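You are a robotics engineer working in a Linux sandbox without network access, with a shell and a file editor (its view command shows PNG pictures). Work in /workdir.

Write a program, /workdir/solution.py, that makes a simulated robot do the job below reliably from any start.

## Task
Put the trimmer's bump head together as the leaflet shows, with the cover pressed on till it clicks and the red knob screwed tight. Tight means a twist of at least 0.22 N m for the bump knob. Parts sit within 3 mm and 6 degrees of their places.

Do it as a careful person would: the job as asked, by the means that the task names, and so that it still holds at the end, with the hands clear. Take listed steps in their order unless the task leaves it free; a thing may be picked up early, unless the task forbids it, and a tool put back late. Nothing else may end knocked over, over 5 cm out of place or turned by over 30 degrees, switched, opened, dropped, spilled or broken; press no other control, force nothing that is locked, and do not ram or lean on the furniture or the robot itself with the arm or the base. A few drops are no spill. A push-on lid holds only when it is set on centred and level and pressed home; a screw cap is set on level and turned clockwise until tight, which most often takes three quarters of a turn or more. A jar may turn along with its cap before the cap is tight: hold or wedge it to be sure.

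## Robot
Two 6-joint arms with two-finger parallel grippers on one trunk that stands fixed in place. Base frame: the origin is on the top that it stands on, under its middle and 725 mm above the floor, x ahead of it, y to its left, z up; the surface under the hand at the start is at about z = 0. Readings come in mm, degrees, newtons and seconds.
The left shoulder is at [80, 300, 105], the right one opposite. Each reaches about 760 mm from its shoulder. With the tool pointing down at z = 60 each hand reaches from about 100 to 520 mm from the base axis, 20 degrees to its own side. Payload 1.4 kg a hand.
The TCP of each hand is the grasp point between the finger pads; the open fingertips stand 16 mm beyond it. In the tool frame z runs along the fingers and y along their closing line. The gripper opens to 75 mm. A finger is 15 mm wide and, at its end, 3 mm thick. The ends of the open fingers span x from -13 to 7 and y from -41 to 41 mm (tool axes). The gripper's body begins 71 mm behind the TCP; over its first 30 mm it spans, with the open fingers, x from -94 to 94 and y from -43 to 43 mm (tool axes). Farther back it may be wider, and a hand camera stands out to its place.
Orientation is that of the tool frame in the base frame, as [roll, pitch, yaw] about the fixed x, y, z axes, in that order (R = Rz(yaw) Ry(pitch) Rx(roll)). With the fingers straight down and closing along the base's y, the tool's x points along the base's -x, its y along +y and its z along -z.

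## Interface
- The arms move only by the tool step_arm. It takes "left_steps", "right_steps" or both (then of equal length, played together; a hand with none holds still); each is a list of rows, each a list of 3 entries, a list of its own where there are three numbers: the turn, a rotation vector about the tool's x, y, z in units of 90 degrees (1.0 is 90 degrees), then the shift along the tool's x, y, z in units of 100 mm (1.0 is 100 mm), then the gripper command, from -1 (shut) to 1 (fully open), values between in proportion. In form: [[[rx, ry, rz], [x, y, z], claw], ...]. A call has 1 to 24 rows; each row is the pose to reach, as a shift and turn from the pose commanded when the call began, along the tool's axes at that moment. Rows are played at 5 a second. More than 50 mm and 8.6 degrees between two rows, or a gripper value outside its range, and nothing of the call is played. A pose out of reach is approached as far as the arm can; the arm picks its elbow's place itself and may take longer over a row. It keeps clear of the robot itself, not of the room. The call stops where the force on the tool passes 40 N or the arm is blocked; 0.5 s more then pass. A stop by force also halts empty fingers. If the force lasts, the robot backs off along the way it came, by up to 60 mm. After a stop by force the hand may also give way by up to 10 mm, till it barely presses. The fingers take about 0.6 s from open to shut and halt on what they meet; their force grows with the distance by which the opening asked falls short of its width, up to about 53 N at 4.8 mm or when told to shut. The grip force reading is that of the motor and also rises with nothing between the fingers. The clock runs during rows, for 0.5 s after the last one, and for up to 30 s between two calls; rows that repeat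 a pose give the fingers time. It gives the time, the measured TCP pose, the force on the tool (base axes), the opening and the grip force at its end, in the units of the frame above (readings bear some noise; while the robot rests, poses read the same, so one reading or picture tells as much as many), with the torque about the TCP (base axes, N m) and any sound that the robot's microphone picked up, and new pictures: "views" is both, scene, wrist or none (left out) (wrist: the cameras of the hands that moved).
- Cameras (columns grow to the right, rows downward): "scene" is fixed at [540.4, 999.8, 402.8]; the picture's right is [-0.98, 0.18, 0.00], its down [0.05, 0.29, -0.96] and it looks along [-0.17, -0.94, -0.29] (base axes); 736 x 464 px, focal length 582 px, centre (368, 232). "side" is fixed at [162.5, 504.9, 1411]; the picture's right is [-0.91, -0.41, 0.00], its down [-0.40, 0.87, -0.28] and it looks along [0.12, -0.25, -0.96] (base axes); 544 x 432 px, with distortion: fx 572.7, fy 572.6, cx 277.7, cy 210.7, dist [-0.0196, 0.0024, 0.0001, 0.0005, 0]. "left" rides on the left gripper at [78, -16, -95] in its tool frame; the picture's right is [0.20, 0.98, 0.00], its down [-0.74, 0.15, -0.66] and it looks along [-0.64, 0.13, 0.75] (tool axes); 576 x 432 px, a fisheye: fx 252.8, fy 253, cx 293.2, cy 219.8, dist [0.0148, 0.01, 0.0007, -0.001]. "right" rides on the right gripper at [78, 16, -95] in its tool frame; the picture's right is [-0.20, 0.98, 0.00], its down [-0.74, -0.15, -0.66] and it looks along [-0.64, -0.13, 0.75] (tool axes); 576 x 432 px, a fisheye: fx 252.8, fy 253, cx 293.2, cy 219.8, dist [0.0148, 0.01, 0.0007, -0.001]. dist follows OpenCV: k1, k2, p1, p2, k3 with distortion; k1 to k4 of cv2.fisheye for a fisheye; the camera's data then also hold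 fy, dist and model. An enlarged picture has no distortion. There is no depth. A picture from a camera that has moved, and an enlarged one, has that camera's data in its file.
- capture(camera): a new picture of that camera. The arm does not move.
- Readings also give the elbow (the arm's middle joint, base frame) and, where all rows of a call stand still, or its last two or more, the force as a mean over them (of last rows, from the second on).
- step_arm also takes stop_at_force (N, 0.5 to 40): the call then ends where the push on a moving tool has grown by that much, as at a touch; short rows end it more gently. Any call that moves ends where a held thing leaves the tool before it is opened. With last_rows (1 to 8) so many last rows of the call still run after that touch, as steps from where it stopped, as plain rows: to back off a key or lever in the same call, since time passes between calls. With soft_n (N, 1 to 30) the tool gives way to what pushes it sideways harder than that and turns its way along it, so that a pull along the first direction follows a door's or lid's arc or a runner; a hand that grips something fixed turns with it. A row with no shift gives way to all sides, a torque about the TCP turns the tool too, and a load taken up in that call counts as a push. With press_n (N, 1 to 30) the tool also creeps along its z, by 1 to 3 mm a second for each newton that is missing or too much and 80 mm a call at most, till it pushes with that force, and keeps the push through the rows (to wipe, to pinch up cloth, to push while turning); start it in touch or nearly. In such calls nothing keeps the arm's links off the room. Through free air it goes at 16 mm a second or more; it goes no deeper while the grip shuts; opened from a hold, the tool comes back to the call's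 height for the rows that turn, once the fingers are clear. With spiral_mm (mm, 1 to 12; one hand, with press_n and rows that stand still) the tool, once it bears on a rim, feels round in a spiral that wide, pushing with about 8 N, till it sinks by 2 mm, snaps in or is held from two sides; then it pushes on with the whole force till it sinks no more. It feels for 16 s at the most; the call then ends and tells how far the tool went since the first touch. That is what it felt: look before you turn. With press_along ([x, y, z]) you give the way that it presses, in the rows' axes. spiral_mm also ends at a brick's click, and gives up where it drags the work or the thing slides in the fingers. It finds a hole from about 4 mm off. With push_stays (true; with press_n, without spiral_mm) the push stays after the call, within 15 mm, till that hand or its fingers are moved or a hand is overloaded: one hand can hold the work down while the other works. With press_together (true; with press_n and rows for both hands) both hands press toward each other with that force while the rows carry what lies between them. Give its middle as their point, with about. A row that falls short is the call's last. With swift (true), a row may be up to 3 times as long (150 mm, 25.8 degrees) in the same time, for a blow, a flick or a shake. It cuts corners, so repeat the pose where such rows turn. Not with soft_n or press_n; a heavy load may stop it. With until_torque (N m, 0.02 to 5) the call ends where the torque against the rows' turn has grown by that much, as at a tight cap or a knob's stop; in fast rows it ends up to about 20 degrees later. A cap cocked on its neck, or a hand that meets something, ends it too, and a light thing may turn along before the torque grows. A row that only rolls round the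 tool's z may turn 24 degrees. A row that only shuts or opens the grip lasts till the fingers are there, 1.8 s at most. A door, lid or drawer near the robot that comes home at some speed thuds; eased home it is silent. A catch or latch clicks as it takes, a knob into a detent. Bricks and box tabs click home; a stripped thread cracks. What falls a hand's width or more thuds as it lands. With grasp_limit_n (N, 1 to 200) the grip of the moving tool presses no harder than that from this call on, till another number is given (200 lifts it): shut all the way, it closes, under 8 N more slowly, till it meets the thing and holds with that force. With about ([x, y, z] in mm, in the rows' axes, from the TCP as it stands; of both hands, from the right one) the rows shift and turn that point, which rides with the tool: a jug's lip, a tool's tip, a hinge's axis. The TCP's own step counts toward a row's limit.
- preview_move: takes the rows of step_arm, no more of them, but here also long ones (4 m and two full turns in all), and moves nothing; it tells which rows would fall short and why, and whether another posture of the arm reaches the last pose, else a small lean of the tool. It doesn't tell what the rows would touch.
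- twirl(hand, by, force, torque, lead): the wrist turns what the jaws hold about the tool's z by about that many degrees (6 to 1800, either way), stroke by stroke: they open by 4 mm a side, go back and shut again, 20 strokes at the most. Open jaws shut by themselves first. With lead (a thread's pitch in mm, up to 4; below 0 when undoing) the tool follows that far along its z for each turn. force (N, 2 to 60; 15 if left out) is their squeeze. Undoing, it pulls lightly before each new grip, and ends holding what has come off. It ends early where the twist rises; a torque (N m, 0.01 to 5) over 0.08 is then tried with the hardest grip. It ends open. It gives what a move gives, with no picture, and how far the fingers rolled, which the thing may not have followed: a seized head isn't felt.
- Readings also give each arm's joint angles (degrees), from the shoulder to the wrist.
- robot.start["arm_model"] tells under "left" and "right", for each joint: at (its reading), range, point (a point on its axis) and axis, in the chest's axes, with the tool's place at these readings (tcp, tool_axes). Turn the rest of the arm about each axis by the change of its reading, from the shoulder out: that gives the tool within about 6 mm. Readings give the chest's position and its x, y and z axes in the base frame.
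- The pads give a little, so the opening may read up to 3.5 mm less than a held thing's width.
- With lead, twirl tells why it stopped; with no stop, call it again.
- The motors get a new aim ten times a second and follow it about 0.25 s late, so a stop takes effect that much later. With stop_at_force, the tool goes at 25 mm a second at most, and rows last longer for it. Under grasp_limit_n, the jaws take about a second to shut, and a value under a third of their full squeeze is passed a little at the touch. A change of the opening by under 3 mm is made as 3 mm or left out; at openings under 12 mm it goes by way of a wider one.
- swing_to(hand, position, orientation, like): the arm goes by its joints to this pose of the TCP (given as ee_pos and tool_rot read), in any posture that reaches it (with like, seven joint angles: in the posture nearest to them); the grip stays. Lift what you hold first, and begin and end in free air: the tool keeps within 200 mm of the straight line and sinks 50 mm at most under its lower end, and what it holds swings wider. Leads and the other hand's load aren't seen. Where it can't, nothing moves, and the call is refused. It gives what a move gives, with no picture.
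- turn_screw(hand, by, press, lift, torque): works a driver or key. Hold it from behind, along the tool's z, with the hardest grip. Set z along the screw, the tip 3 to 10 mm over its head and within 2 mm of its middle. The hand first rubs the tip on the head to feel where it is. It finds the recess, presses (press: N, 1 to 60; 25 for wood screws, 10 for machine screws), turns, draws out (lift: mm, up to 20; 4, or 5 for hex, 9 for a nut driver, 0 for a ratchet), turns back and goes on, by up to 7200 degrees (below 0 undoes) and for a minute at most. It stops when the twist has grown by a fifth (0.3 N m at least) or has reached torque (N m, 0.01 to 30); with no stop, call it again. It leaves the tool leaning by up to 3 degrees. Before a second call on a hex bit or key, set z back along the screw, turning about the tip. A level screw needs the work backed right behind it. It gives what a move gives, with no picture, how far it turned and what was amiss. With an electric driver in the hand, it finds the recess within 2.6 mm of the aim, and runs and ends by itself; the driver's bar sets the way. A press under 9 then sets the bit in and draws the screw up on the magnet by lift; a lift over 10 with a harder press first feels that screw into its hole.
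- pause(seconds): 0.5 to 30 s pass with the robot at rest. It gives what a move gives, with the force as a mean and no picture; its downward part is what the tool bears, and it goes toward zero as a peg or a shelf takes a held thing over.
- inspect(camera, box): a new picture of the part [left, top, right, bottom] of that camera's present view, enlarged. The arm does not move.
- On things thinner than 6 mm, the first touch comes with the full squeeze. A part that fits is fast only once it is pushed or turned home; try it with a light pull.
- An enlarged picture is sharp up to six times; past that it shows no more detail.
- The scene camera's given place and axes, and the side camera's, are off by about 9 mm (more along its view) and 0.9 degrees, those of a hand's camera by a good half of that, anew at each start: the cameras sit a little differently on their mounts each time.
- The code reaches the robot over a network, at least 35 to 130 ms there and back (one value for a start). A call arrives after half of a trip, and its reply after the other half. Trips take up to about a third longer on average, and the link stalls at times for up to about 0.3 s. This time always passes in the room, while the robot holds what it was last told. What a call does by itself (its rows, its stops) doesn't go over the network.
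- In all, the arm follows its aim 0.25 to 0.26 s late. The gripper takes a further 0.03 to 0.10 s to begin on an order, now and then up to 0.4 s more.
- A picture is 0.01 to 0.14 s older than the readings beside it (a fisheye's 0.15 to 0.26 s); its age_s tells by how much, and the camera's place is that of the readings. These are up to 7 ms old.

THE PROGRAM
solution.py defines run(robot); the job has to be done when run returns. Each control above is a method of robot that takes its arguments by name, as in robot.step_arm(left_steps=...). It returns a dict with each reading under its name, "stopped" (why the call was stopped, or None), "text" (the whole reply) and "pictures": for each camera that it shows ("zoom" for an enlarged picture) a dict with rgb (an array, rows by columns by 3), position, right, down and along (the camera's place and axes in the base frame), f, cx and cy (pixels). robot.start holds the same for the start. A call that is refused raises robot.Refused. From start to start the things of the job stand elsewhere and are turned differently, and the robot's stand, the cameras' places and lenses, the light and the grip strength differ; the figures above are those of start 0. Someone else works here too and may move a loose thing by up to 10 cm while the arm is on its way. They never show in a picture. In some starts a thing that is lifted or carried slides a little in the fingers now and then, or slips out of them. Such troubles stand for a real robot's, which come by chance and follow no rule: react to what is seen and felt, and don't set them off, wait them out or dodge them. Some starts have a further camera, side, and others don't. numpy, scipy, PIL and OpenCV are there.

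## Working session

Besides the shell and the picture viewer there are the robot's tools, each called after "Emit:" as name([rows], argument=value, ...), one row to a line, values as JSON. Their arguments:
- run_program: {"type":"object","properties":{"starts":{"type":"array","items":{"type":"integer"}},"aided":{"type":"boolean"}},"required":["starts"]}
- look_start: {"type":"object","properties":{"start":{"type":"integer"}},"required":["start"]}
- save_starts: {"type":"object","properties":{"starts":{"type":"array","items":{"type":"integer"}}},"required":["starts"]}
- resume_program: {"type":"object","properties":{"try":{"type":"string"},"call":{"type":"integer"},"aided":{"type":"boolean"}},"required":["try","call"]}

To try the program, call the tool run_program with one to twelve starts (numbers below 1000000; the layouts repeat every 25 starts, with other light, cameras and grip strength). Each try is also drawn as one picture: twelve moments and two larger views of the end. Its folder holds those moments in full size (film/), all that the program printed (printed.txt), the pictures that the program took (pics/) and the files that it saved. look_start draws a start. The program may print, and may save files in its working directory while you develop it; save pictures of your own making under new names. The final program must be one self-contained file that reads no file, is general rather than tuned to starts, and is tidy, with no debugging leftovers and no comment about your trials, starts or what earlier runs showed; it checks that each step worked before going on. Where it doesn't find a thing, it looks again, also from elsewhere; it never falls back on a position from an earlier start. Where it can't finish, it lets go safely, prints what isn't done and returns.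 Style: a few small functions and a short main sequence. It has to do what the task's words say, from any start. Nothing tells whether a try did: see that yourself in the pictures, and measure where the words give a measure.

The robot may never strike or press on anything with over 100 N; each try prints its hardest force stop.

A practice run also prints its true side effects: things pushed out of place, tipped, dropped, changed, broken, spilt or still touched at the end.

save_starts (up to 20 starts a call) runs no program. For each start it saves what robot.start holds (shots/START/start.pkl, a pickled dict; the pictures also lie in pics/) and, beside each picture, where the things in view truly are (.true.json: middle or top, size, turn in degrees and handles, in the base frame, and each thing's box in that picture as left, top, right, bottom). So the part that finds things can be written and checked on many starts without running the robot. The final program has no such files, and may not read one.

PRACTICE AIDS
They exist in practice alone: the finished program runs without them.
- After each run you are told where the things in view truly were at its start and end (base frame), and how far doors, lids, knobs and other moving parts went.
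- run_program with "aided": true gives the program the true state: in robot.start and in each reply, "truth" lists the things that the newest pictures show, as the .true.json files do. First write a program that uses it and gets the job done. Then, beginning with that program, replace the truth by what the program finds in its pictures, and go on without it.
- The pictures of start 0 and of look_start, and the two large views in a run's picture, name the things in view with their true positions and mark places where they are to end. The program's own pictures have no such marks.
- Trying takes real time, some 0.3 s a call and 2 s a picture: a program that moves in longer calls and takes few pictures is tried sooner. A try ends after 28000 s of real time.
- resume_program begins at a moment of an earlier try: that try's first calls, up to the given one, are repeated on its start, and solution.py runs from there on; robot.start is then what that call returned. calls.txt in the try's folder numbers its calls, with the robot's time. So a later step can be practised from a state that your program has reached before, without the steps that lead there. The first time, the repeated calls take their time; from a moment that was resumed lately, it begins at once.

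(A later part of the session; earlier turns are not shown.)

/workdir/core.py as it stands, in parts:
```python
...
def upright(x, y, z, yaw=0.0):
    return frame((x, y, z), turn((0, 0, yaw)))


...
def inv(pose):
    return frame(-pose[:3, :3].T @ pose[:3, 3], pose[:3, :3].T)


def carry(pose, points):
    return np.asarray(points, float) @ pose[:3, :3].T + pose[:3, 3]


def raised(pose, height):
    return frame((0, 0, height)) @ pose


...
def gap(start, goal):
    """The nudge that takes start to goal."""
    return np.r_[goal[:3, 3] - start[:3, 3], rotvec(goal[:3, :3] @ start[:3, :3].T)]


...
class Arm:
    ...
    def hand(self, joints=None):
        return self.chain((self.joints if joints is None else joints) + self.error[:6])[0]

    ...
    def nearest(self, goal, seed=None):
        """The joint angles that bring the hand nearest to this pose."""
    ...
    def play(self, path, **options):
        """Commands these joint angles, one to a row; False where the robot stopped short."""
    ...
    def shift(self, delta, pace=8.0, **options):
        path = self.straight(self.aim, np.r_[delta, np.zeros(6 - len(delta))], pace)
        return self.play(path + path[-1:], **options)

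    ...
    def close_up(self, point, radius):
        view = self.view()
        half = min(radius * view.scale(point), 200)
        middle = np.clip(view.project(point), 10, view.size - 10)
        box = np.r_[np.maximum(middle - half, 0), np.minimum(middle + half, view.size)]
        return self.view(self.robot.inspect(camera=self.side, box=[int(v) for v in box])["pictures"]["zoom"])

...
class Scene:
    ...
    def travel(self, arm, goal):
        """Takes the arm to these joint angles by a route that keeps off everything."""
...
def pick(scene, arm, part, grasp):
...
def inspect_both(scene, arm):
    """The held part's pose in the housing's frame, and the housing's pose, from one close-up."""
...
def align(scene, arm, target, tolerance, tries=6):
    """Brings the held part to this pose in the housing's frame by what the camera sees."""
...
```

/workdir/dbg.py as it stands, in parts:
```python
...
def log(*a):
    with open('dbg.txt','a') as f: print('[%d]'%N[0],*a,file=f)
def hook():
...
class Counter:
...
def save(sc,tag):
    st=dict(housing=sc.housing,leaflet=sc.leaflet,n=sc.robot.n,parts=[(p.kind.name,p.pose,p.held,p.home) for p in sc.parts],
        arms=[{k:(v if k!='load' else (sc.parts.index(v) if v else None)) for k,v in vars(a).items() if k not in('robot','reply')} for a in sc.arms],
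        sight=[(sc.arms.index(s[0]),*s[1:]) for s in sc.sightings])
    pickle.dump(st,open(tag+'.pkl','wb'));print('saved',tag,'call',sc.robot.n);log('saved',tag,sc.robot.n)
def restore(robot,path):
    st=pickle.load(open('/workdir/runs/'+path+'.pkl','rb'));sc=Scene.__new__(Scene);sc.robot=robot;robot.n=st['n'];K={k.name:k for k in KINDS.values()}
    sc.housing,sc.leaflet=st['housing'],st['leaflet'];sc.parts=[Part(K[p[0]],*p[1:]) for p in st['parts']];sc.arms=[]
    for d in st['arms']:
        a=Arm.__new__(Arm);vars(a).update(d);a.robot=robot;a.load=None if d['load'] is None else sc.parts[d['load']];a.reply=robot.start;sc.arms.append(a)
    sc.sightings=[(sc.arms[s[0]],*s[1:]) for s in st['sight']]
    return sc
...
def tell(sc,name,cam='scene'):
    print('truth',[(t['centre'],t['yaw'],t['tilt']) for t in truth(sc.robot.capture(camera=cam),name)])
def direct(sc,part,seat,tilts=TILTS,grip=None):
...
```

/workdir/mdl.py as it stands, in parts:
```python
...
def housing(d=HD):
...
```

```bash
cd /workdir && cat src/e_scene.py
```

```text
# ------------------------------------------------------------------ the scene: obstacles, routes and calibration

HOME = (0, 190, 220, 20)
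LOOKOUTS = [(10, 200, 220, 20), (55, 220, 230, 20), (35, 230, 270, 30, 100)]
ERROR_SPREAD = np.array([0.04] * 6 + [0.008] * 3)
TRAVEL_HEIGHT = 205


class Scene:
    """What is known of the table, and how the arms get about above it."""

    def __init__(self, robot):
        self.robot = robot
        self.arms = [Arm(robot, side) for side in ("left", "right")]
        self.housing = self.leaflet = None
        self.parts, self.sightings = [], []

    def solids(self, *without):
        fixed = [(MAST, np.eye(4)), (HOUSING, self.housing), (LEAFLET, self.leaflet)]
        loose = [(part.kind.shape, part.pose) for part in self.parts if part not in without]
        return [(shape, pose) for shape, pose in fixed + loose if pose is not None]

    def clearance(self, arm, balls, *without):
        """How far the balls keep from all known things and the other arm."""
        other = self.arms[arm is self.arms[0]]
        theirs = other.balls(other.joints, other.opening)[::3]
        between = np.linalg.norm(balls[:, None, :3] - theirs[:, :3], axis=2) - theirs[:, 3] - 25
        room = [shape.distance(carry(inv(pose), balls[:, :3])) for shape, pose in self.solids(*without)]
        return (union(between.min(axis=1), *room) - balls[:, 3]).min()

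    def routes(self, arm, start, goal):
        """Ways from start to goal as lists of joint angles, the shortest first."""
        def lifted(joints, height):
            hand = arm.hand(joints)
            return arm.nearest(raised(hand, max(height - hand[2, 3], 0)), joints)

        def drawn_in(joints):
            return np.r_[joints[0], arm.polar(0, 170, 230, 20)[1:]]

        if np.linalg.norm(gap(arm.hand(start), arm.hand(goal))[:2]) < 120:
            yield [start, goal]
        for height in (TRAVEL_HEIGHT, TRAVEL_HEIGHT + 50):
            first, last = lifted(start, height), lifted(goal, height)
            yield [start, first, last, goal]
            yield [start, first, drawn_in(first), drawn_in(last), last, goal]

    def travel(self, arm, goal):
        """Takes the arm to these joint angles by a route that keeps off everything."""
        load = arm.load.balls() if arm.load else None
        best, best_margin = None, -np.inf
        for corners in self.routes(arm, arm.aim, goal):
            path = [joints for a, b in zip(corners, corners[1:]) for joints in arm.stages(a, b, 30)]
            balls = [arm.balls(joints, max(arm.opening, arm.width), load) for joints in [arm.aim, *path]]
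            room = np.array([min(self.clearance(arm, b), (b[:, 2] - b[:, 3]).min()) for b in balls])
            margin = (room - min(20, room[0] - 3, room[-1] - 3)).min()
            if margin > best_margin:
                best, best_margin = path, margin
            if margin >= 0:
                break
        if best_margin < -10 or not arm.play(best + best[-1:]):
            raise Failed("the arm's way is blocked")

    def calibrate(self):
        """Solves for the housing's pose and the arms' errors from all sightings of the housing."""
        def misfit(x):
            errors = x[3:].reshape(2, 9)
            misses = [weight @ gap(upright(x[0], x[1], 0, x[2]), arm.camera(joints, errors[self.arms.index(arm)]) @ seen)
                      for arm, joints, seen, weight in self.sightings]
            return np.concatenate([*misses, (errors / ERROR_SPREAD).ravel()])

        start = np.r_[self.housing[:2, 3], yaw_of(self.housing), self.arms[0].error, self.arms[1].error]
        x = least_squares(misfit, start, loss="soft_l1", x_scale=[1, 1] + [0.005] * 19, ftol=1e-4).x
        self.housing = upright(x[0], x[1], 0, x[2])
        self.arms[0].error, self.arms[1].error = x[3:].reshape(2, 9)

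    def add_sighting(self, arm, picture, fit):
        lever = np.eye(6)
        lever[:3, 3:] = np.cross(fit.pose[:3, 3] - arm.hand()[:3, 3], np.eye(3))
        noise = np.linalg.inv(fit.information + 1e-6 * np.eye(6)) + lever @ np.diag([1, 1, 1, 0.004, 0.004, 0.004]) ** 2 @ lever.T
        self.sightings.append((arm, picture.joints, inv(picture.pose) @ fit.pose, np.linalg.cholesky(np.linalg.inv(noise)).T))
        self.housing = fit.pose if self.housing is None else self.housing
        self.calibrate()

    def sight_housing(self, arm, guess=None):
        """Takes a close-up of the housing for the calibration; False if it isn't there."""
        pose = self.housing if guess is None else guess
        if not arm.sees(carry(pose, (0, 0, 60)), 25):
            return False
        rough = sum(sighting[0] is arm for sighting in self.sightings) < 2
        picture = arm.close_up(carry(pose, (0, 0, 50)), 130 if rough and guess is None else 100)
        fit = locate(picture, HOUSING, pose, 70 if rough else 25, [30, 30, 30, 0.1, 0.1, 0.1], [picture.hand],
                     (-0.07, 0, 0.07) if rough else (0,), range(-30, 31, 15) if rough else (-8, 0, 8), 1.5)
        if fit.score > (0.33 if guess is None else 0.38):
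            self.add_sighting(arm, picture, fit)
            return True
        return False

    def find_housing(self, arm, picture):
        places = np.mgrid[120:520:4, -400:400:4, 0:1].reshape(3, -1).T
        scores = sweep(picture, np.vstack([ring(42.9, 80, 32), ring(39, 80, 24)]), places)
        fits = [locate(picture, HOUSING, upright(*places[i]), 15, [30, 30, 20, 0.06, 0.06, 0.1], [picture.hand],
                       np.arange(18) * np.pi / 18, (-20, 0, 20), 1.5) for i in peaks(places, scores, 50, 4)]
        fits.sort(key=lambda fit: -fit.score)
        return any(self.sight_housing(arm, fit.pose) for fit in fits[:2] if fit.score > 0.27)

    def find_leaflet(self, pictures):
        offsets = np.mgrid[-440:440:14, -440:440:14, -0.7:0.71:0.1].reshape(3, -1).T
        places = offsets + np.c_[np.tile(self.housing[:2, 3], (len(offsets), 1)), np.arctan2(-offsets[:, 0], offsets[:, 1])]
        places = places[(abs(np.hypot(offsets[:, 0], offsets[:, 1]) - 330) < 110) & (places[:, 0] > 150)]
        scores = np.array([sweep(picture, LEAFLET.edges[::2], places, 3) for picture in pictures])
        best = scores.sum(axis=0).argmax()
        guess = upright(*places[best, :2], 0, places[best, 2])
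        self.leaflet = locate(pictures[scores[:, best].argmax()], LEAFLET, guess, 20, [20, 20, 2, 0.005, 0.005, 0.1], None,
                              (-0.05, 0, 0.05), grain=2.5).pose

    def wake(self, arm):
        """Draws the arm back from where it starts and lets its camera find the fingers."""
        offset = arm.hand()[:3, 3] - arm.base
        bearing = np.degrees(np.arctan2(offset[1], offset[0])) * arm.inward
        for place in ((bearing, np.hypot(*offset[:2]) - 10, max(offset[2], 160), 10), (bearing, *HOME[1:]), HOME):
            arm.play(arm.stages(arm.aim, arm.polar(*place), 30))
        for place in LOOKOUTS:
            if arm.find_fingers() > 0.3:
                return
            self.travel(arm, arm.polar(*place))
        raise Failed("a hand's camera doesn't find the fingers")

    def survey(self):
        """Looks over the table with both hands, finds the housing and the leaflet and calibrates the arms on the housing."""
        views = []
        for arm in self.arms * 2:
            if sum(sighting[0] is arm for sighting in self.sightings) >= 2:
                continue
            arm.opening = 0.0
            for place in LOOKOUTS:
                self.travel(arm, arm.polar(*place))
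                views.append((arm, arm.picture()))
                if self.housing is None:
                    self.find_housing(arm, views[-1][1])
                else:
                    self.sight_housing(arm)
            if self.housing is not None:
                self.circle_housing(arm)
            self.travel(arm, arm.polar(*HOME))
        if self.housing is None:
            raise Failed("the housing wasn't found")
        for arm, picture in views:
            picture.pose = arm.camera(picture.joints, arm.error)
        self.find_leaflet([picture for _, picture in views[-6:]])
        return views

    def circle_housing(self, arm):
        offset = self.housing[:3, 3] - arm.base
        bearing, distance = np.degrees(np.arctan2(offset[1], offset[0])) * arm.inward, np.hypot(*offset[:2])
        arm.opening = 75.0
        for nearer, z, tilt, roll in ((130, 170, 0, 0), (40, 175, 15, 60), (40, 175, 15, -60)):
            self.travel(arm, arm.polar(bearing, np.clip(distance - nearer, 130, 330), z, tilt, roll))
            self.sight_housing(arm)
```

```bash
cd /workdir && cat src/f_plan.py src/g_hand.py dbg.py solution.py
```

```text
# ------------------------------------------------------------------ choosing how to take and set down a part

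TILTS = np.radians([6, 12, 0, 18, 24, 30, 36, 44])
FINGER_ROOM = 9.0


@dataclass
class Grasp:
    tool: np.ndarray  # the tool's pose in the part's frame
    width: float
    rise: float  # how far the hand must rise for the fingertips to clear the part
    short: float  # how far above its seat the part must be let go


def grasps(kind, tilts=TILTS):
    """All ways to hold a part, the handiest first."""
    for tilt in tilts:
        for heading, width, tip, short in kind.grips:
            tool = pointing((0, 0, 0), heading, tilt)
            place = -carry(tool, (1.5, 0, 14))
            place[2] = tip - carry(tool, (7, 0, 16))[2]
            yield Grasp(frame(place) @ tool, width, kind.height - tip, short)


def turned_alike(pose, kind):
    return [pose @ upright(0, 0, 0, 2 * np.pi * k / kind.symmetry) for k in range(kind.symmetry)]


def stance(scene, arm, part, pose, grasp, rise, opening, off_axis=1.9):
    """Of the turns of pose that look alike, the one at which the hand best works from rise mm above; None if none does."""
    offset = pose[:3, 3] - arm.base
    bearing = np.arctan2(offset[1], offset[0])
    best, best_room = None, 0.0
    for option in sorted(turned_alike(pose, part.kind), key=lambda p: abs(wrap(yaw_of(p @ grasp.tool) - bearing))):
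        tool = option @ grasp.tool
        if abs(wrap(yaw_of(tool) - bearing)) > off_axis:
            break
        high = arm.reach(raised(tool, rise))
        low = None if high is None else arm.reach(raised(tool, -5), high)
        if low is None:
            continue
        balls = np.vstack([arm.balls(arm.nearest(raised(tool, up), low), opening) for up in (0, rise / 2)])
        if (balls[:, 2] - balls[:, 3]).min() < 1:
            continue
        room = scene.clearance(arm, balls, part)
        if room > best_room:
            best, best_room = option, room
        if room > 8:
            break
    return best
# ------------------------------------------------------------------ taking and setting parts

def inspect_part(scene, arm, part, span):
    """Finds a part that stands on the table within span mm of its last known place."""
    kind = part.kind
    picture = arm.close_up(carry(part.pose, kind.shape.middle), kind.radius + span + 8)
    guess = upright(*part.pose[:2, 3], part.pose[2, 3], yaw_of(part.pose))
    fit = locate(picture, kind.shape, guess, span, [10, 10, 2.5, 0.008, 0.008, 0.1], [picture.hand, *scene.solids(part)],
                 (0,) if kind.symmetry == ROUND else (-0.08, 0, 0.08), (-3, 0, 3), 0.5)
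    if fit.score < 0.25:
        raise Failed(f"the {kind.name} isn't where it was")
    part.pose = upright(*fit.pose[:3, 3], yaw_of(fit.pose))


def inspect_held(arm, picture, others=()):
    """Finds how the part lies in the fingers."""
    part, hand = arm.load, arm.hand()
    fit = locate(picture, part.kind.shape, hand @ part.held, 7, [3, 3, 3, 0.02, 0.02, 0.03], [picture.hand, *others], grain=0.5)
    if fit.score < 0.2:
        raise Failed(f"the {part.kind.name} has slipped")
    part.held = inv(hand) @ fit.pose
    return fit.pose


def pick(scene, arm, part, grasp):
    arm.opening = min(grasp.width + 2 * FINGER_ROOM, 75)
    scene.travel(arm, arm.nearest(raised(part.pose @ grasp.tool, grasp.rise + 35)))
    for span, height in ((25, grasp.rise + 6), (8, 0), (5, 0)):
        inspect_part(scene, arm, part, span)
        arm.glide(raised(part.pose @ grasp.tool, height))
    arm.grip(0)
    if abs(arm.width - grasp.width + 1.5) > 4:
        raise Failed(f"the fingers missed the {part.kind.name}")
    arm.load, part.held, part.pose = part, inv(grasp.tool), None
    arm.shift((0, 0, 25))
    inspect_held(arm, arm.close_up(carry(arm.hand() @ part.held, part.kind.shape.middle), part.kind.radius + 16))


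def inspect_both(scene, arm):
    """The held part's pose in the housing's frame, and the housing's pose, from one close-up."""
    part = arm.load
    point = carry(arm.hand() @ part.held, (0, 0, 0))
    picture = arm.close_up((point + carry(scene.housing, (0, 0, 70))) / 2, 70 if part.kind is EYELET else 90)
    pose = inspect_held(arm, picture, scene.solids())
    fit = locate(picture, HOUSING, scene.housing, 10, [4, 4, 3, 0.005, 0.005, 0.01],
                 [picture.hand, (part.kind.shape, pose), *scene.solids()], grain=0.6)
    if fit.score < 0.2:
        raise Failed("the housing isn't seen")
    return inv(fit.pose) @ pose, fit.pose


def align(scene, arm, target, tolerance, tries=6):
    """Brings the held part to this pose in the housing's frame by what the camera sees."""
    for _ in range(tries):
        seen, housing = inspect_both(scene, arm)
        if arm.load.kind.symmetry == ROUND:
            target = upright(*target[:3, 3], yaw_of(seen))
        miss = gap(seen, target)
        if np.hypot(*miss[:2]) < tolerance and abs(miss[2]) < 2 and abs(miss[3:]).max() < 0.02:
            break
        arm.glide(housing @ target @ inv(arm.load.held))
    return seen
"""development hooks: overlays and logs"""
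import core,cv2,numpy as np,pickle,os,time
from core import *
np.set_printoptions(precision=1,suppress=True,linewidth=170)
N=[0];LOG=[];T0=time.time();VERB=[False]
def show(pic,shape,pose,others=(),scale=1,img=None,col=(0,255,0)):
    im=cv2.resize(np.ascontiguousarray(pic.rgb[...,::-1]),None,fx=scale,fy=scale,interpolation=cv2.INTER_CUBIC) if img is None else img
    e=visible_edges(pic,shape,pose,[(shape,pose),*others] if others is not None else [])
    if len(e):
      px_,n=drawn(pic,e,pose)
      for p,nn in zip(px_,n):
        t=np.array([-nn[1],nn[0]])*1.5;c=(p+.5)*scale-.5
        cv2.line(im,tuple(((c-t)*16).astype(int)),tuple(((c+t)*16).astype(int)),col,1,cv2.LINE_AA,4)
    return im
def name(shape):
    for k,v in vars(core).items():
        if v is shape or getattr(v,'shape',None) is shape: return k.lower()
    return 'fingers'
def log(*a):
    with open('dbg.txt','a') as f: print('[%d]'%N[0],*a,file=f)
def hook():
    os.makedirs('fits',exist_ok=True)
    loc=core.locate
    def locate(picture,shape,guess,span,spread,others,*a,**k):
        f=loc(picture,shape,guess,span,spread,others,*a,**k)
        if picture.bend and shape is HOUSING: return f
        if not hasattr(picture,'ov'): N[0]+=1;picture.n=N[0];picture.ov=None
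        if f.score>.2 or picture.ov is None:
            picture.ov=show(picture,shape,f.pose,others,img=picture.ov,col=(0,255,0) if shape is HOUSING else (255,0,255))
            cv2.imwrite('fits/%03d.jpg'%picture.n,picture.ov)
        g=gap(guess,f.pose);log('fit',name(shape),'%.2f'%f.score,f.pose[:3,3],'moved',g[:3],np.degrees(g[3:]))
        return f
    core.locate=locate
    play=Arm.play
    def play2(self,path,**o):
        r=play(self,path,**o);R=self.reply;s=self.side
        snd=[(k,v) for k,v in R.items() if 'sound' in k or 'heard' in k or 'out of reach' in k]
        if not r or snd or o or VERB[0]: log('play',s,o,R['stopped'],snd,'at',self.hand()[:3,3],'F',R[s+'_contact_force'],R[s+'_ft_torque'],'w',self.width,'t',R['t'])
        return r
    Arm.play=play2
def truth(r,name=None):
    tr=r.get('truth') or []
    if isinstance(tr,dict): tr=tr['things']
    return [t for t in tr if name is None or name in t['name']]
KINDS={'line eyelet':EYELET,'coil spring':SPRING,'line spool':SPOOL,'spool cover':COVER,'bump knob':KNOB}
class Counter:
    def __init__(s,robot): s.r=robot;s.n=0;s.start=robot.start;s.Refused=robot.Refused
    def __getattr__(s,k):
        f=getattr(s.r,k)
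        def g(**kw): s.n+=1;return f(**kw)
        return g
def save(sc,tag):
    st=dict(housing=sc.housing,leaflet=sc.leaflet,n=sc.robot.n,parts=[(p.kind.name,p.pose,p.held,p.home) for p in sc.parts],
        arms=[{k:(v if k!='load' else (sc.parts.index(v) if v else None)) for k,v in vars(a).items() if k not in('robot','reply')} for a in sc.arms],
        sight=[(sc.arms.index(s[0]),*s[1:]) for s in sc.sightings])
    pickle.dump(st,open(tag+'.pkl','wb'));print('saved',tag,'call',sc.robot.n);log('saved',tag,sc.robot.n)
def restore(robot,path):
    st=pickle.load(open('/workdir/runs/'+path+'.pkl','rb'));sc=Scene.__new__(Scene);sc.robot=robot;robot.n=st['n'];K={k.name:k for k in KINDS.values()}
    sc.housing,sc.leaflet=st['housing'],st['leaflet'];sc.parts=[Part(K[p[0]],*p[1:]) for p in st['parts']];sc.arms=[]
    for d in st['arms']:
        a=Arm.__new__(Arm);vars(a).update(d);a.robot=robot;a.load=None if d['load'] is None else sc.parts[d['load']];a.reply=robot.start;sc.arms.append(a)
    sc.sightings=[(sc.arms[s[0]],*s[1:]) for s in st['sight']]
    return sc
def aided_parts(sc):
    T=truth(sc.robot.start)
    for t in T:
        if t['name'] in KINDS: sc.parts.append(Part(KINDS[t['name']],upright(*t['centre'][:2],0,np.radians(t['yaw']))))
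def tell(sc,name,cam='scene'):
    print('truth',[(t['centre'],t['yaw'],t['tilt']) for t in truth(sc.robot.capture(camera=cam),name)])
def direct(sc,part,seat,tilts=TILTS,grip=None):
    k=part.kind
    for g in grasps(k,tilts):
        if grip is not None and g.width!=grip: continue
        for a in sorted(sc.arms,key=lambda a:np.linalg.norm(a.base-sc.housing[:3,3])):
            s=stance(sc,a,part,sc.housing@raised(seat,g.short),g,k.entry-seat[2,3]+6-g.short,g.width+5)
            if s is None: continue
            p=stance(sc,a,part,part.pose,g,g.rise+8,min(75,g.width+18))
            if p is not None: part.pose=p;log('plan',a.side,g.width,np.degrees(np.arccos(min(1,-g.tool[2,2]))));return a,g,raised(inv(sc.housing)@s,-g.short)
    print('no plan')
import sys; sys.path.insert(0,'/workdir')
from dbg import *
def run(robot):
    hook();VERB[0]=True;robot=Counter(robot);sc=restore(robot,'014_start12/s0')
    for part,x,grip in ((sc.parts[0],41,18),(sc.parts[1],-41,12)):
        a,g,seat=direct(sc,part,upright(x,0,64),grip=grip)
        pick(sc,a,part,g);log('held',gap(inv(g.tool),part.held)*(1,1,1,57,57,57))
        sc.travel(a,a.nearest(sc.housing@raised(seat,30)@inv(part.held)))
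        seen=align(sc,a,raised(seat,19),.5);log('seen',seen[:3,3])
        for k in range(5 if grip==18 else 10):
            a.shift((0,0,-2));seen,_=inspect_both(sc,a);log('seen',gap(seat,seen)*(1,1,1,57,57,57),'lag',gap(a.hand(),a.hand(a.aim))[:3])
        a.grip(g.width+5);a.close_up(carry(sc.housing,(x,0,75)),30);a.shift((0,0,40));tell(sc,'eyelet',a.side)
    save(sc,'s1')
```

```bash
cd /workdir && cat tools_m.py && cat runs/016_start12/dbg.txt | cut -c1-190 | head -120 && ls runs/016_start12 runs/016_start12/fits
```

```text
import sys,cv2,numpy as np
def montage(files,out,cols=3,scale=1.0,labels=None):
    ims=[cv2.imread(f) if isinstance(f,str) else f for f in files]
    ims=[cv2.resize(i,None,fx=scale,fy=scale,interpolation=cv2.INTER_AREA if scale<1 else cv2.INTER_CUBIC) for i in ims]
    h=max(i.shape[0] for i in ims);w=max(i.shape[1] for i in ims)
    rows=(len(ims)+cols-1)//cols
    M=np.zeros((rows*h,cols*w,3),np.uint8)
    for k,i in enumerate(ims):
        r,c=divmod(k,cols);M[r*h:r*h+i.shape[0],c*w:c*w+i.shape[1]]=i
        l=labels[k] if labels else (files[k][-28:] if isinstance(files[k],str) else str(k))
        cv2.putText(M,l,(c*w+3,r*h+14),0,0.45,(0,0,0),3);cv2.putText(M,l,(c*w+3,r*h+14),0,0.45,(0,255,255),1)
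    cv2.imwrite(out,M)
if __name__=='__main__':
    montage(sys.argv[4:],sys.argv[1],int(sys.argv[2]),float(sys.argv[3]))
def grid(rgb,box,out,scale=3,step=20):
    x0,y0,x1,y1=box
    im=cv2.resize(np.ascontiguousarray(rgb[y0:y1,x0:x1,::-1]),None,fx=scale,fy=scale,interpolation=cv2.INTER_CUBIC)
    for x in range((x0//step+1)*step,x1,step):
        X=int((x-x0+.5)*scale);cv2.putText(im,str(x),(X-12,12),0,0.4,(255,0,0),1)
        for y in range((y0//step+1)*step,y1,step): cv2.circle(im,(X,int((y-y0+.5)*scale)),1,(255,0,255),-1)
    for y in range((y0//step+1)*step,y1,step): cv2.putText(im,str(y),(0,int((y-y0+.5)*scale)+4),0,0.4,(255,0,0),1)
    if out: cv2.imwrite(out,im)
    return im
[0] plan left 18 6.000000000000026
[0] play left {} None [] at [473.8 375.   71.7] F [0.6, -0.8, 0.9] [0.06, 0.02, 0.03] w 36.0 t 74.4
[1] fit eyelet 0.42 [467.9 384.3  -4.4] moved [-5.1  8.3 -4.4] [-0.  -0.1  0.1]
[1] play left {} None [] at [465.5 383.4  30.5] F [-5.7, -2.1, -1.3] [0.03, -0.06, 0.03] w 36.0 t 76.5
[2] fit eyelet 0.52 [465.1 384.5  -2. ] moved [-2.9  0.2  2.4] [ 0.1 -0.   0.2]
[2] play left {} None [] at [466.5 384.3  23. ] F [-3.5, -0.5, -0.4] [0.0, 0.07, 0.01] w 36.0 t 77.8
[3] fit eyelet 0.48 [467.  384.1  -2.4] moved [ 1.9 -0.3 -0.5] [ 0.1 -0.1 -0.3]
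[3] play left {} None [] at [466.2 384.7  23.2] F [0.7, -0.7, 0.0] [-0.02, 0.02, 0.02] w 36.0 t 79.0
[3] play left {} None [] at [466.4 384.7  23.2] F [1.7, -0.5, 0.8] [0.03, 0.02, 0.01] w 16.9 t 80.4
[3] play left {} None [] at [466.8 384.9  43.8] F [-0.6, -0.4, -0.3] [-0.02, -0.06, 0.06] w 16.9 t 82.0
[4] fit eyelet 0.45 [467.4 384.2  17.7] moved [ 0.7 -0.7 -0.5] [ 0.5  0.4 -0. ]
[4] held [-0.9 -0.1  0.6 -0.1  0.6  0. ]
[4] play left {} None [] at [296.7 161.5 121.7] F [-1.3, 0.1, 0.4] [0.0, 0.02, 0.04] w 16.9 t 87.5
[5] fit eyelet 0.49 [297.9 162.6  94.8] moved [ 0.3  0.4 -0.8] [ 0.3 -0.4 -0. ]
[5] fit housing 0.54 [267.2 131.6  -1.2] moved [-1.1 -1.  -1.2] [ 0.3 -0.3 -0.2]
[5] play left {} None [] at [294.6 158.8 108.8] F [0.4, -0.5, 1.0] [0.0, 0.03, -0.04] w 16.9 t 89.3
[6] fit eyelet 0.46 [295.8 160.3  81.6] moved [-0.   0.2 -0.2] [0.1 0.1 0.2]
[6] fit housing 0.56 [266.5 131.1  -1.2] moved [-1.7 -1.6 -1.2] [ 0.3 -0.3 -0.2]
[6] play left {} None [] at [293.9 158.8 108.1] F [1.0, 0.6, 1.0] [-0.01, 0.03, 0.0] w 16.9 t 90.8
[7] fit eyelet 0.49 [295.  160.6  80.8] moved [ 0.   0.2 -0.1] [0.4 0.2 0.2]
[7] fit housing 0.54 [266.4 130.9  -1. ] moved [-1.9 -1.8 -1. ] [ 0.4 -0.3 -0.2]
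[7] play left {} None [] at [292.8 157.6 109.3] F [1.6, -0.6, 0.1] [0.01, 0.0, 0.0] w 16.9 t 92.3
[8] fit eyelet 0.47 [294.2 159.4  81.8] moved [ 0.1  0.2 -0.2] [ 0.2 -0.   0.4]
[8] fit housing 0.54 [266.5 131.1  -0.6] moved [-1.7 -1.6 -0.6] [ 0.3 -0.4 -0.1]
[8] play left {} None [] at [293.6 157.5 110.8] F [2.9, -2.7, 1.7] [0.02, 0.01, -0.02] w 16.9 t 93.8
[9] fit eyelet 0.45 [295.  158.8  83.4] moved [-0.1 -0.2  0.2] [-0.   0.   0.3]
[9] fit housing 0.55 [267.1 131.9  -0.7] moved [-1.1 -0.8 -0.7] [ 0.3 -0.3  0. ]
[9] play left {} None [] at [293.  159.7 109.3] F [0.4, -0.8, 0.0] [0.01, -0.02, 0.03] w 16.9 t 95.4
[10] fit eyelet 0.48 [294.3 160.9  82. ] moved [-0.1 -0.   0.1] [-0.   0.2  0.2]
[10] fit housing 0.56 [267.2 132.1  -0.9] moved [-1.  -0.6 -0.9] [ 0.3 -0.3 -0. ]
[10] play left {} None [] at [293.3 160.  109.7] F [-0.8, 0.4, -0.7] [0.0, -0.02, -0.01] w 16.9 t 96.9
[10] seen [40.1  0.9 82.6]
[10] play left {} None [] at [294.9 159.8 109.8] F [0.0, -0.8, 1.4] [0.0, 0.03, 0.05] w 16.9 t 97.9
[11] fit eyelet 0.47 [296.4 161.2  82.4] moved [ 0.1  0.1 -0.1] [0.  0.  0.2]
[11] fit housing 0.57 [267.3 132.1  -0.8] moved [-1.  -0.6 -0.8] [ 0.3 -0.2 -0.1]
[11] seen [ 0.8 -0.2 19.  -0.2 -0.2  0.2] lag [-0.2 -0.1 -1.9]
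[11] play left {} None [] at [294.2 159.8 107.4] F [-0.4, 0.3, 0.3] [0.04, 0.0, -0.01] w 16.9 t 99.4
[12] fit eyelet 0.47 [295.6 161.3  80. ] moved [-0.1  0.1 -0. ] [0.3 0.2 0.1]
[12] fit housing 0.55 [267.  131.9  -1. ] moved [-1.2 -0.8 -1. ] [ 0.3 -0.3 -0.1]
[12] seen [ 0.6  0.4 16.7  0.2 -0.2  0.2] lag [ 0.6 -0.1 -1.5]
[12] play left {} None [] at [294.7 159.7 105.6] F [0.5, 0.3, 0.2] [-0.01, 0.05, 0.03] w 16.9 t 101.0
[13] fit eyelet 0.45 [296.1 161.1  78.3] moved [ 0.  -0.1  0.1] [-0.1 -0.1 -0. ]
[13] fit housing 0.57 [267.1 132.   -1.1] moved [-1.1 -0.7 -1.1] [ 0.3 -0.3 -0. ]
[13] seen [ 0.8 -0.2 15.1 -0.  -0.3  0.3] lag [ 0.1  0.1 -1.7]
[13] play left {} None [] at [294.9 159.6 105.1] F [0.3, -0.9, 2.3] [0.05, 0.0, 0.01] w 16.9 t 102.5
[14] fit eyelet 0.45 [296.5 161.2  77.5] moved [ 0.1  0.2 -0.3] [-0.   0.1 -0.1]
[14] fit housing 0.56 [267.2 131.9  -1.1] moved [-1.1 -0.8 -1.1] [ 0.4 -0.3 -0. ]
[14] seen [ 1.1 -0.3 14.3 -0.  -0.2  0.1] lag [-0.1  0.2 -3.2]
[14] play left {} None [] at [295.  159.6 104.9] F [2.1, -0.4, 4.7] [0.08, 0.01, 0.03] w 16.9 t 104.0
[15] fit eyelet 0.45 [296.5 160.9  77.6] moved [-0.1 -0.2  0.3] [-0.  -0.1 -0. ]
[15] fit housing 0.57 [267.3 131.9  -1.3] moved [-0.9 -0.8 -1.3] [ 0.3 -0.4 -0. ]
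[15] seen [ 0.8 -0.4 14.6 -0.1 -0.3  0. ] lag [-0.2  0.2 -5. ]
[15] play left {} None [] at [293.7 159.8 102.2] F [0.7, 0.1, 1.3] [0.04, 0.06, 0.01] w 22.9 t 105.9
[15] play left {} None [] at [294.9 159.1 139.2] F [-0.1, 0.0, -1.0] [-0.02, -0.01, 0.02] w 22.9 t 108.0
[15] plan left 12 6.000000000000026
[15] play left {} None [] at [374.2 102.7  70.2] F [-0.4, -0.5, -0.1] [0.01, 0.0, -0.01] w 29.9 t 115.4
[16] fit eyelet 0.42 [373.5 109.6  -3.4] moved [-1.5  5.6 -3.4] [-0.1 -0.   0.4]
[16] play left {} None [] at [374.2 110.2  35. ] F [-0.7, -0.6, 0.5] [0.0, 0.03, 0.02] w 29.9 t 117.5
[17] fit eyelet 0.43 [372.8 109.4  -3.2] moved [-0.7 -0.2  0.3] [ 0.1 -0.1 -0. ]
[17] play left {} None [] at [373.1 110.1  18.7] F [-0.4, 0.6, 0.0] [0.01, 0.02, -0.02] w 29.9 t 119.3
[18] fit eyelet 0.43 [372.1 109.   -2.6] moved [-0.7 -0.5  0.5] [ 0.1  0.  -2.5]
[18] play left {} None [] at [372.8 109.3  17.3] F [5.0, -2.6, 0.3] [0.0, 0.02, 0.03] w 29.9 t 120.6
[18] play left {} None [] at [371.9 110.   17.4] F [-1.3, 0.7, 0.2] [-0.02, 0.0, -0.01] w 10.6 t 122.2
[18] play left {} None [] at [371.6 110.7  37.6] F [0.6, -0.4, -1.2] [0.03, -0.04, 0.0] w 10.6 t 123.8
[19] fit eyelet 0.37 [370.3 106.2  15.5] moved [-1.  -4.7 -0.5] [ 0.3 -0.2 -0.8]
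[19] held [-4.7  0.6  1.  -0.   0.3  0.8]
[19] play left {} None [] at [235.9 106.  117. ] F [0.9, -1.4, 0.9] [0.02, 0.02, 0.03] w 10.6 t 128.7
[20] fit eyelet 0.34 [238.2 103.5  96. ] moved [-1.6  0.4  1.1] [ 0.4  0.4 -0.8]
[20] fit housing 0.49 [266.5 131.4   0.7] moved [-1.7 -1.2  0.7] [-0.3 -0.1 -0. ]
[20] play left {} None [] at [235.3 106.4 103.5] F [2.6, -3.6, 1.7] [0.02, 0.03, -0.02] w 10.6 t 130.3
[21] fit eyelet 0.40 [237.6 103.8  82.7] moved [-0.2  0.1  0.2] [ 0.2  0.4 -0.2]
[21] fit housing 0.51 [267.1 131.7   0.3] moved [-1.2 -0.9  0.3] [-0.4 -0.2  0. ]
[21] play left {} None [] at [235.  105.3 104.1] F [1.3, -1.2, 0.7] [0.02, 0.01, 0.0] w 10.6 t 131.6
[22] fit eyelet 0.39 [237.6 102.4  83.2] moved [ 0.1 -0.1 -0.2] [ 0.   0.4 -0. ]
[22] fit housing 0.50 [266.5 130.9   0.7] moved [-1.8 -1.8  0.7] [-0.3 -0.2 -0.2]
[22] seen [-40.7  -0.1  82.4]
[22] play left {} None [] at [234.4 105.4 102.3] F [1.8, -0.8, 1.0] [0.05, 0.07, -0.02] w 10.6 t 133.0
[23] fit eyelet 0.39 [237.2 102.5  81.2] moved [ 0.3 -0.  -0.2] [-0.1  0.5  0.6]
[23] fit housing 0.51 [265.8 131.2   0.5] moved [-2.5 -1.5  0.5] [-0.3 -0.1 -0.2]
[23] seen [ 0.4 -0.3 16.6  0.4  0.7  0.9] lag [ 0.5 -0.1  0.1]
[23] play left {} None [] at [234.4 105.3  99.5] F [1.8, -0.4, 1.0] [0.0, 0.03, -0.02] w 10.6 t 134.3
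[24] fit eyelet 0.37 [237.7 102.2  78. ] moved [ 0.3 -0.3 -0.4] [ 0.1  0.2 -0.2]
[24] fit housing 0.49 [266.1 130.9   0.7] moved [-2.1 -1.8  0.7] [-0.3 -0.2 -0.2]
[24] seen [ 0.5 -0.4 13.2  0.6  0.8  0.7] lag [ 0.4 -0.1  0.9]
[24] play left {} None [] at [234.4 105.3  99.5] F [1.9, -1.3, 1.3] [0.0, 0.06, -0.04] w 10.6 t 135.8
[25] fit eyelet 0.38 [237.8 102.   77.7] moved [ 0.2 -0.2 -0.3] [ 0.1  0.2 -0.4]
[25] fit housing 0.50 [266.1 130.9   0.7] moved [-2.1 -1.8  0.7] [-0.3 -0.2 -0.2]
[25] seen [ 0.5 -0.7 12.9  0.9  0.9  0.3] lag [ 0.4 -0.1 -1.1]
[25] play left {} None [] at [234.3 105.3  99.4] F [1.8, -2.2, 4.8] [0.09, 0.08, -0.01] w 10.6 t 137.2
[26] fit eyelet 0.42 [237.9 101.9  77.3] moved [ 0.2 -0.1 -0.3] [ 0.2  0.1 -0.3]
[26] fit housing 0.50 [266.1 130.9   0.5] moved [-2.2 -1.8  0.5] [-0.3 -0.2 -0.2]
[26] seen [ 0.5 -0.8 12.7  1.1  0.7  0. ] lag [ 0.5 -0.1 -3. ]
[26] play left {} None [] at [234.3 105.3  99.3] F [2.6, -3.2, 6.5] [0.08, 0.07, -0.03] w 10.6 t 138.6
[27] fit eyelet 0.43 [238.1 101.8  77. ] moved [ 0.1 -0.1 -0.2] [ 0.1  0.  -0.1]
[27] fit housing 0.49 [266.1 130.9   0.4] moved [-2.1 -1.8  0.4] [-0.3 -0.2 -0.2]
[27] seen [ 0.5 -1.  12.5  1.1  0.7 -0.1] lag [ 0.5 -0.1 -4.9]
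[27] play left {} None [] at [234.2 105.3  99.3] F [1.8, -1.1, 6.5] [0.07, 0.13, 0.03] w 10.6 t 140.1
[28] fit eyelet 0.44 [238.  101.8  77.1] moved [-0.1  0.   0. ] [-0.  0. -0.]
[28] fit housing 0.49 [266.1 130.9   0.4] moved [-2.2 -1.8  0.4] [-0.3 -0.2 -0.2]
[28] seen [ 0.5 -0.9 12.6  0.9  0.7 -0.1] lag [ 0.6 -0.1 -6.9]
[28] play left {} None [] at [234.2 105.3  99.2] F [3.6, -1.5, 8.1] [0.16, 0.07, 0.0] w 10.6 t 141.5
[29] fit eyelet 0.43 [238.1 101.7  76.9] moved [ 0.1 -0.  -0.1] [0. 0. 0.]
[29] fit housing 0.49 [266.  130.8   0.2] moved [-2.2 -1.9  0.2] [-0.3 -0.1 -0.2]
[29] seen [ 0.5 -1.  12.6  0.7  0.7 -0.1] lag [ 0.6 -0.1 -8.7]
[29] play left {} None [] at [234.1 105.3  99.1] F [1.8, -2.6, 10.1] [0.14, 0.12, 0.02] w 10.6 t 142.9
[30] fit eyelet 0.45 [238.  101.7  76.9] moved [0. 0. 0.] [ 0. -0.  0.]
[30] fit housing 0.49 [266.  130.7   0.1] moved [-2.3 -1.9  0.1] [-0.3 -0.1 -0.2]
[30] seen [ 0.5 -1.  12.7  0.5  0.7 -0.1] lag [  0.7  -0.1 -10.6]
[30] play left {} None [] at [234.  105.3  99. ] F [2.7, -1.3, 11.1] [0.15, 0.1, -0.03] w 10.6 t 144.3
[31] fit eyelet 0.44 [238.  101.6  76.8] moved [ 0. -0.  0.] [ 0. -0.  0.]
[31] fit housing 0.49 [265.9 130.7  -0.1] moved [-2.3 -1.9 -0.1] [-0.3 -0.1 -0.2]
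[31] seen [ 0.5 -1.  12.7  0.3  0.6 -0.1] lag [  0.8  -0.1 -12.5]
[31] play left {} None [] at [234.  105.3  99. ] F [1.6, -0.7, 11.9] [0.19, 0.14, 0.0] w 10.6 t 145.8
[32] fit eyelet 0.43 [238.2 101.5  76.7] moved [ 0.1 -0.  -0.1] [ 0.1 -0.   0.1]
[32] fit housing 0.49 [266.  130.8  -0.1] moved [-2.3 -1.9 -0.1] [-0.3 -0.1 -0.2]
[32] seen [ 0.6 -1.2 12.7  0.1  0.6 -0. ] lag [  0.8  -0.1 -14.5]
[32] play left {} None [] at [232.8 106.8  99.8] F [1.3, 0.2, 1.2] [0.02, 0.07, -0.01] w 16.6 t 148.2
[32] play left {} None [] at [234.4 105.7 122.1] F [0.2, 0.5, -1.5] [0.02, -0.03, -0.03] w 16.6 t 150.3
[32] saved s1 119
runs/016_start12:
calls.txt
dbg.txt
film
film.png
fits
pics
printed.txt
s1.pkl
solution.py

runs/016_start12/fits:
001.jpg
002.jpg
003.jpg
004.jpg
005.jpg
006.jpg
007.jpg
008.jpg
009.jpg
010.jpg
011.jpg
012.jpg
013.jpg
014.jpg
015.jpg
016.jpg
017.jpg
018.jpg
019.jpg
020.jpg
021.jpg
022.jpg
023.jpg
024.jpg
025.jpg
026.jpg
027.jpg
028.jpg
029.jpg
030.jpg
031.jpg
032.jpg
```

View /workdir/start0/pics/000_scene.png

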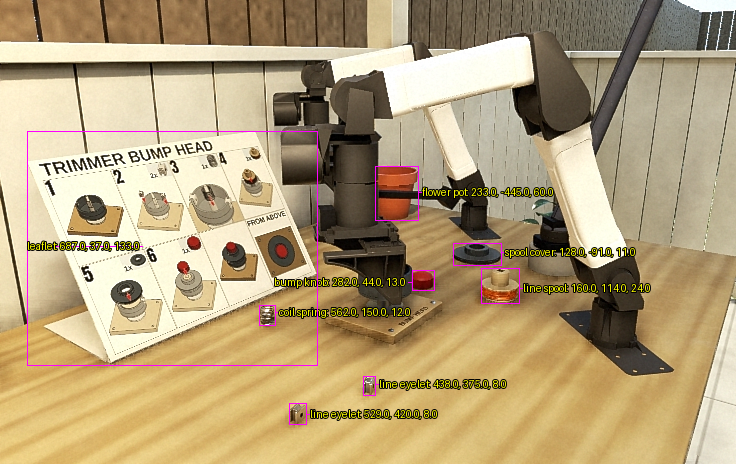

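View /workdir/runs/016_start12/fits/015.jpg

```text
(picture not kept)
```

View /workdir/runs/016_start12/fits/028.jpg

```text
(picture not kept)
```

```bash
cd /workdir && ls runs/016_start12/pics | tail -50 | tr '\n' ' '; cat t16.py
```

```text
083_zoom.json 083_zoom.png 085_zoom.json 085_zoom.png 087_zoom.json 087_zoom.png 089_zoom.json 089_zoom.png 092_zoom.json 092_zoom.png 094_left.json 094_left.png 098_zoom.json 098_zoom.png 100_zoom.json 100_zoom.png 102_zoom.json 102_zoom.png 107_zoom.json 107_zoom.png 110_zoom.json 110_zoom.png 112_zoom.json 112_zoom.png 114_zoom.json 114_zoom.png 116_zoom.json 116_zoom.png 118_zoom.json 118_zoom.png 121_zoom.json 121_zoom.png 123_zoom.json 123_zoom.png 125_zoom.json 125_zoom.png 127_zoom.json 127_zoom.png 129_zoom.json 129_zoom.png 131_zoom.json 131_zoom.png 134_zoom.json 134_zoom.png 136_zoom.json 136_zoom.png 138_zoom.json 138_zoom.png 140_left.json 140_left.png from dbg import *
from tools_m import montage
import sys
A=pickle.load(open('tmp/parts.pkl','rb'))
def G(d): return type('G',(),d)
def eyelet(d):
    g=G(d);hole=ring(g.hr,0,12)[:,[2,0,1,5,3,4]]+(6,0,g.hz,0,0,0)
    e=[quartered(*[line((x,0,z),(x,g.y,z),5) for x in (g.xi,g.xo) for z in (g.z,)],line((g.xo,0,g.z0),(g.xo,g.y,g.z0),5),*[line((x,g.y,0),(x,g.y,16),8) for x in (g.xi,g.xo)],
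       line((g.xi,g.y2,g.z),(g.xo,g.y2,g.z),2),line((g.xi,g.y2,g.z0),(g.xo,g.y2,g.z0),2),line((0,g.cy,g.cz),(3.5,g.cy,g.cz),3),line((0,g.cy,0),(3.5,g.cy,0),2)),hole,hole*(-1,1,1,-1,1,1)]
    return Shape(e,[],lambda p:union(np.maximum(block(p,g.xo-.1,g.y-.1,0,g.z-.1),g.xi+.1-abs(p[...,0])),block(p,4,4.8,0,g.z-.1)))
def spring(d):
    g=G(d)
    return Shape([ring(g.ro,g.z,40),ring(g.ri,g.zi,32),ring(g.rb,g.z0,40)],[(g.rf,1,23,10)],lambda p:tube(p,10.6,0,23.2,9.2))
def spool(d):
    g=G(d)
    return Shape([ring(g.r,g.zf,48),ring(g.r,g.z0,48),ring(g.r,g.z1,24),ring(g.r,g.z2,24),ring(g.rh,g.z,32),oblong(g.s,g.s,g.z,3),ring(g.rh,g.zh,16)],[(g.rh,g.zf,g.z,6),(g.r,0,g.zf,3)],lambda p:union(tube(p,30.5,0,g.zf-.3),tube(p,g.rh-.2,0,g.z-.3)))
def knob(d):
    g=G(d)
    return Shape([ring(g.r,g.z,48),ring(g.rb,g.z0,48)],[(g.rb,0,g.z,8)],lambda p:union(tube(p,20.2,0,g.z-.3),np.maximum(np.linalg.norm(p-(0,0,-4),axis=-1)-29.7,tube(p,20,0,26))))
def cover(d):
    g=G(d)
    return Shape([ring(g.r,g.zd,64),ring(g.r,g.z0,64),ring(g.rb,g.z,40),ring(g.rh,g.z,32),ring(g.rb,g.zd,20)],[(g.rb,g.zd,g.z,3)],lambda p:union(tube(p,48.7,0,g.zd-.3,g.rh+.2),tube(p,g.rb-.3,0,g.z-.3,g.rh+.2)))
def fitdims(build,dims,items,free,spread,iters=4,reach=0.5):
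    dims=dict(dims);spread=np.array(spread)
    for it in range(iters):
        sh=build(dims);obs=[];rc=reach*(2 if it==0 else 1)
        for k,(pic,pose,oth,prior) in enumerate(items):
            pose=refine(pic,sh,pose,spread,oth,reach*2,prior).pose;items[k]=(pic,pose,oth,prior)
            al=sh.outline(carry(inv(pose),pic.pose[:3,3]));keep=pic.covers(pic.project(carry(pose,al[:,:3])))&~hidden(carry(pose,al[:,:3]),pic.pose[:3,3],[(sh,pose)]+oth)
            e=al[keep];px_,n=drawn(pic,e,pose);s=pic.scale(carry(pose,e[:,:3].mean(0)))
            o,st=nearest_edges(pic,px_,n,max(1,rc*s));obs.append((keep,px_+o[:,None]*n,n,st,s))
        def res(x):
            d=dict(dims);d.update(zip(free,x[:len(free)]));sh=build(d);r=[(x[:len(free)]-[dims[k] for k in free])*0.03]
            for k,((pic,pose,oth,prior),(keep,tp,n,st,s)) in enumerate(zip(items,obs)):
                dl=x[len(free)+6*k:][:6];P=nudged(pose,dl);e=sh.outline(carry(inv(P),pic.pose[:3,3]))[keep]
                r+=[((pic.project(carry(P,e[:,:3]))-tp)*n).sum(1)*st/max(s**.5*2,1),gap(prior,P)/spread*0.1]
            return np.concatenate(r)
        x=least_squares(res,np.r_[[dims[k] for k in free],np.zeros(6*len(items))],loss='cauchy',f_scale=0.12*reach*2,x_scale=np.r_[np.ones(len(free)),np.tile([1,1,1,.01,.01,.01],len(items))],max_nfev=10).x
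        dims.update(zip(free,x[:len(free)]))
        for k,(pic,pose,oth,prior) in enumerate(items): items[k]=(pic,nudged(pose,x[len(free)+6*k:][:6]),oth,prior)
    print({k:round(float(v),2) for k,v in dims.items()})
    return dims
M=dict(eyelet=(eyelet,dict(hr=2.75,hz=8,xi=3.45,xo=5.6,y=8.85,y2=8.85,z=15.85,z0=.15,cy=5,cz=16),['hr','xi','xo','y2','cy','cz','z0','z']),
 spring=(spring,dict(ro=10.9,ri=9,z=23.5,zi=23.5,rb=10.9,z0=.5,rf=10.9),['ri','z','zi','rb','z0','rf']),
 spool=(spool,dict(r=31,zf=23,z0=0,rh=14.5,z=47,s=5.25,zh=23,z1=2,z2=21),['zf','rh','s','zh','z0','z1','z2']),
 knob=(knob,dict(r=20.5,z=17,rb=20.5,z0=0),['r','z','z0']))
if __name__=='__main__':
  ims=[]
  for k in sys.argv[1:]:
    build,d,free=M[k];sh=build(d);items=[]
    for t,p in A:
        if t['name'].split()[1]!=k: continue
        oth=[(finger_shape(p.hand[0]),p.hand[1])];P=upright(*t['centre'][:2],0,np.radians(t['yaw']))
        f=locate(p,sh,P,20,[10,10,3,.01,.01,.1],oth,(-.05,0,.05) if k in('eyelet','spool') else (0,),(-3,0,3),.5)
        if f.score>.25: items.append((p,f.pose,oth,upright(*f.pose[:2,3],0,yaw_of(f.pose))))
        print('%.2f'%f.score,end=' ')
    items=items[:12];print();d=fitdims(build,d,items,free,[10,10,3,.008,.008,.1],reach=.3 if k=='eyelet' else .5);sh=build(d)
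    print('z',np.array([i[1][2,3] for i in items]),np.array([refine(p,sh,P,[10,10,3,.01,.01,.1],o,.5).score*100 for p,P,o,_ in items]))
    ims+=[show(p,sh,P,o)[40:-40,40:-40] for p,P,o,_ in items[:3]]
  montage(ims,'tmp/m.png',3,1 if len(ims)<7 else .8)
```

```bash
cd /workdir && cat > solution.py <<'E'
import sys; sys.path.insert(0,'/workdir')
from dbg import *
def run(robot):
    hook();VERB[0]=True;robot=Counter(robot);sc=restore(robot,'014_start12/s0')
    for part,x,grip in ((sc.parts[0],40.3,18),(sc.parts[1],-40.3,12)):
        a,g,seat=direct(sc,part,upright(x,0,64),grip=grip)
        pick(sc,a,part,g);log('held',gap(inv(g.tool),part.held)*(1,1,1,57,57,57))
        sc.travel(a,a.nearest(sc.housing@raised(seat,30)@inv(part.held)))
        seen=align(sc,a,raised(seat,18),.7,3);log('seen',seen[:3,3]);save(sc,'above%d'%grip)
        down=list(a.hand()[:3,:3].T@(0,0,-1))
        a.play([a.aim]*5,press_n=6,spiral_mm=4,press_along=down);log(a.reply['text'])
        a.aim=a.joints.copy()
        seen,_=inspect_both(sc,a);log('seen',gap(seat,seen)*(1,1,1,57,57,57))
        a.grip(g.width+5);log(a.reply['text']);a.close_up(carry(sc.housing,(x,0,75)),30);a.shift((0,0,40));tell(sc,'eyelet',a.side)
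    save(sc,'s1')
E
```

```text
(no output)
```

Emit:
resume_program(try="014_start12", call=41, aided=true)

```text
start 12: the program ran to its end; ended at 161 s after 47 calls; force stops 0; side effects: none; picture: runs/017_start12/film.png
truly, at the start (base frame, mm): line eyelet middle [473.0, 376.0, 8.0], turned 137.0 degrees; line eyelet middle [375.0, 104.0, 8.0], turned 163.0 degrees; coil spring middle [468.0, 159.0, 12.0], turned -112.0 degrees; line spool middle [368.0, 218.0, 24.0], turned 53.0 degrees; spool cover middle [300.0, -62.0, 11.0], turned -41.0 degrees; bump knob middle [188.0, -94.0, 13.0], turned 96.0 degrees; flower pot middle [240.0, -410.0, 37.0], turned -135.0 degrees; flower pot middle [127.0, -481.0, 60.0], turned -135.0 degrees; leaflet middle [516.0, -89.0, 133.0], turned -136.0 degrees
truly, at the end (base frame, mm): line eyelet middle [290.0, 130.0, 58.0], turned -106.0 degrees; line eyelet middle [240.0, 99.0, 74.0], turned -135.0 degrees; coil spring middle [468.0, 159.0, 12.0], turned -112.0 degrees; line spool middle [368.0, 218.0, 24.0], turned 53.0 degrees; spool cover middle [300.0, -62.0, 11.0], turned -41.0 degrees; bump knob middle [188.0, -94.0, 13.0], turned 96.0 degrees; flower pot middle [240.0, -410.0, 37.0], turned -135.0 degrees; flower pot middle [127.0, -481.0, 60.0], turned -135.0 degrees; leaflet middle [516.0, -89.0, 133.0], turned -136.0 degrees
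saved above18 call 58
truth [([290.0, 130.0, 58.0], -106.0, 0), ([375.0, 104.0, 8.0], 163.0, 0)]
saved above12 call 82
truth [([290.0, 130.0, 58.0], -106.0, 0), ([240.0, 99.0, 74.0], -135.0, 0)]
saved s1 call 88
```

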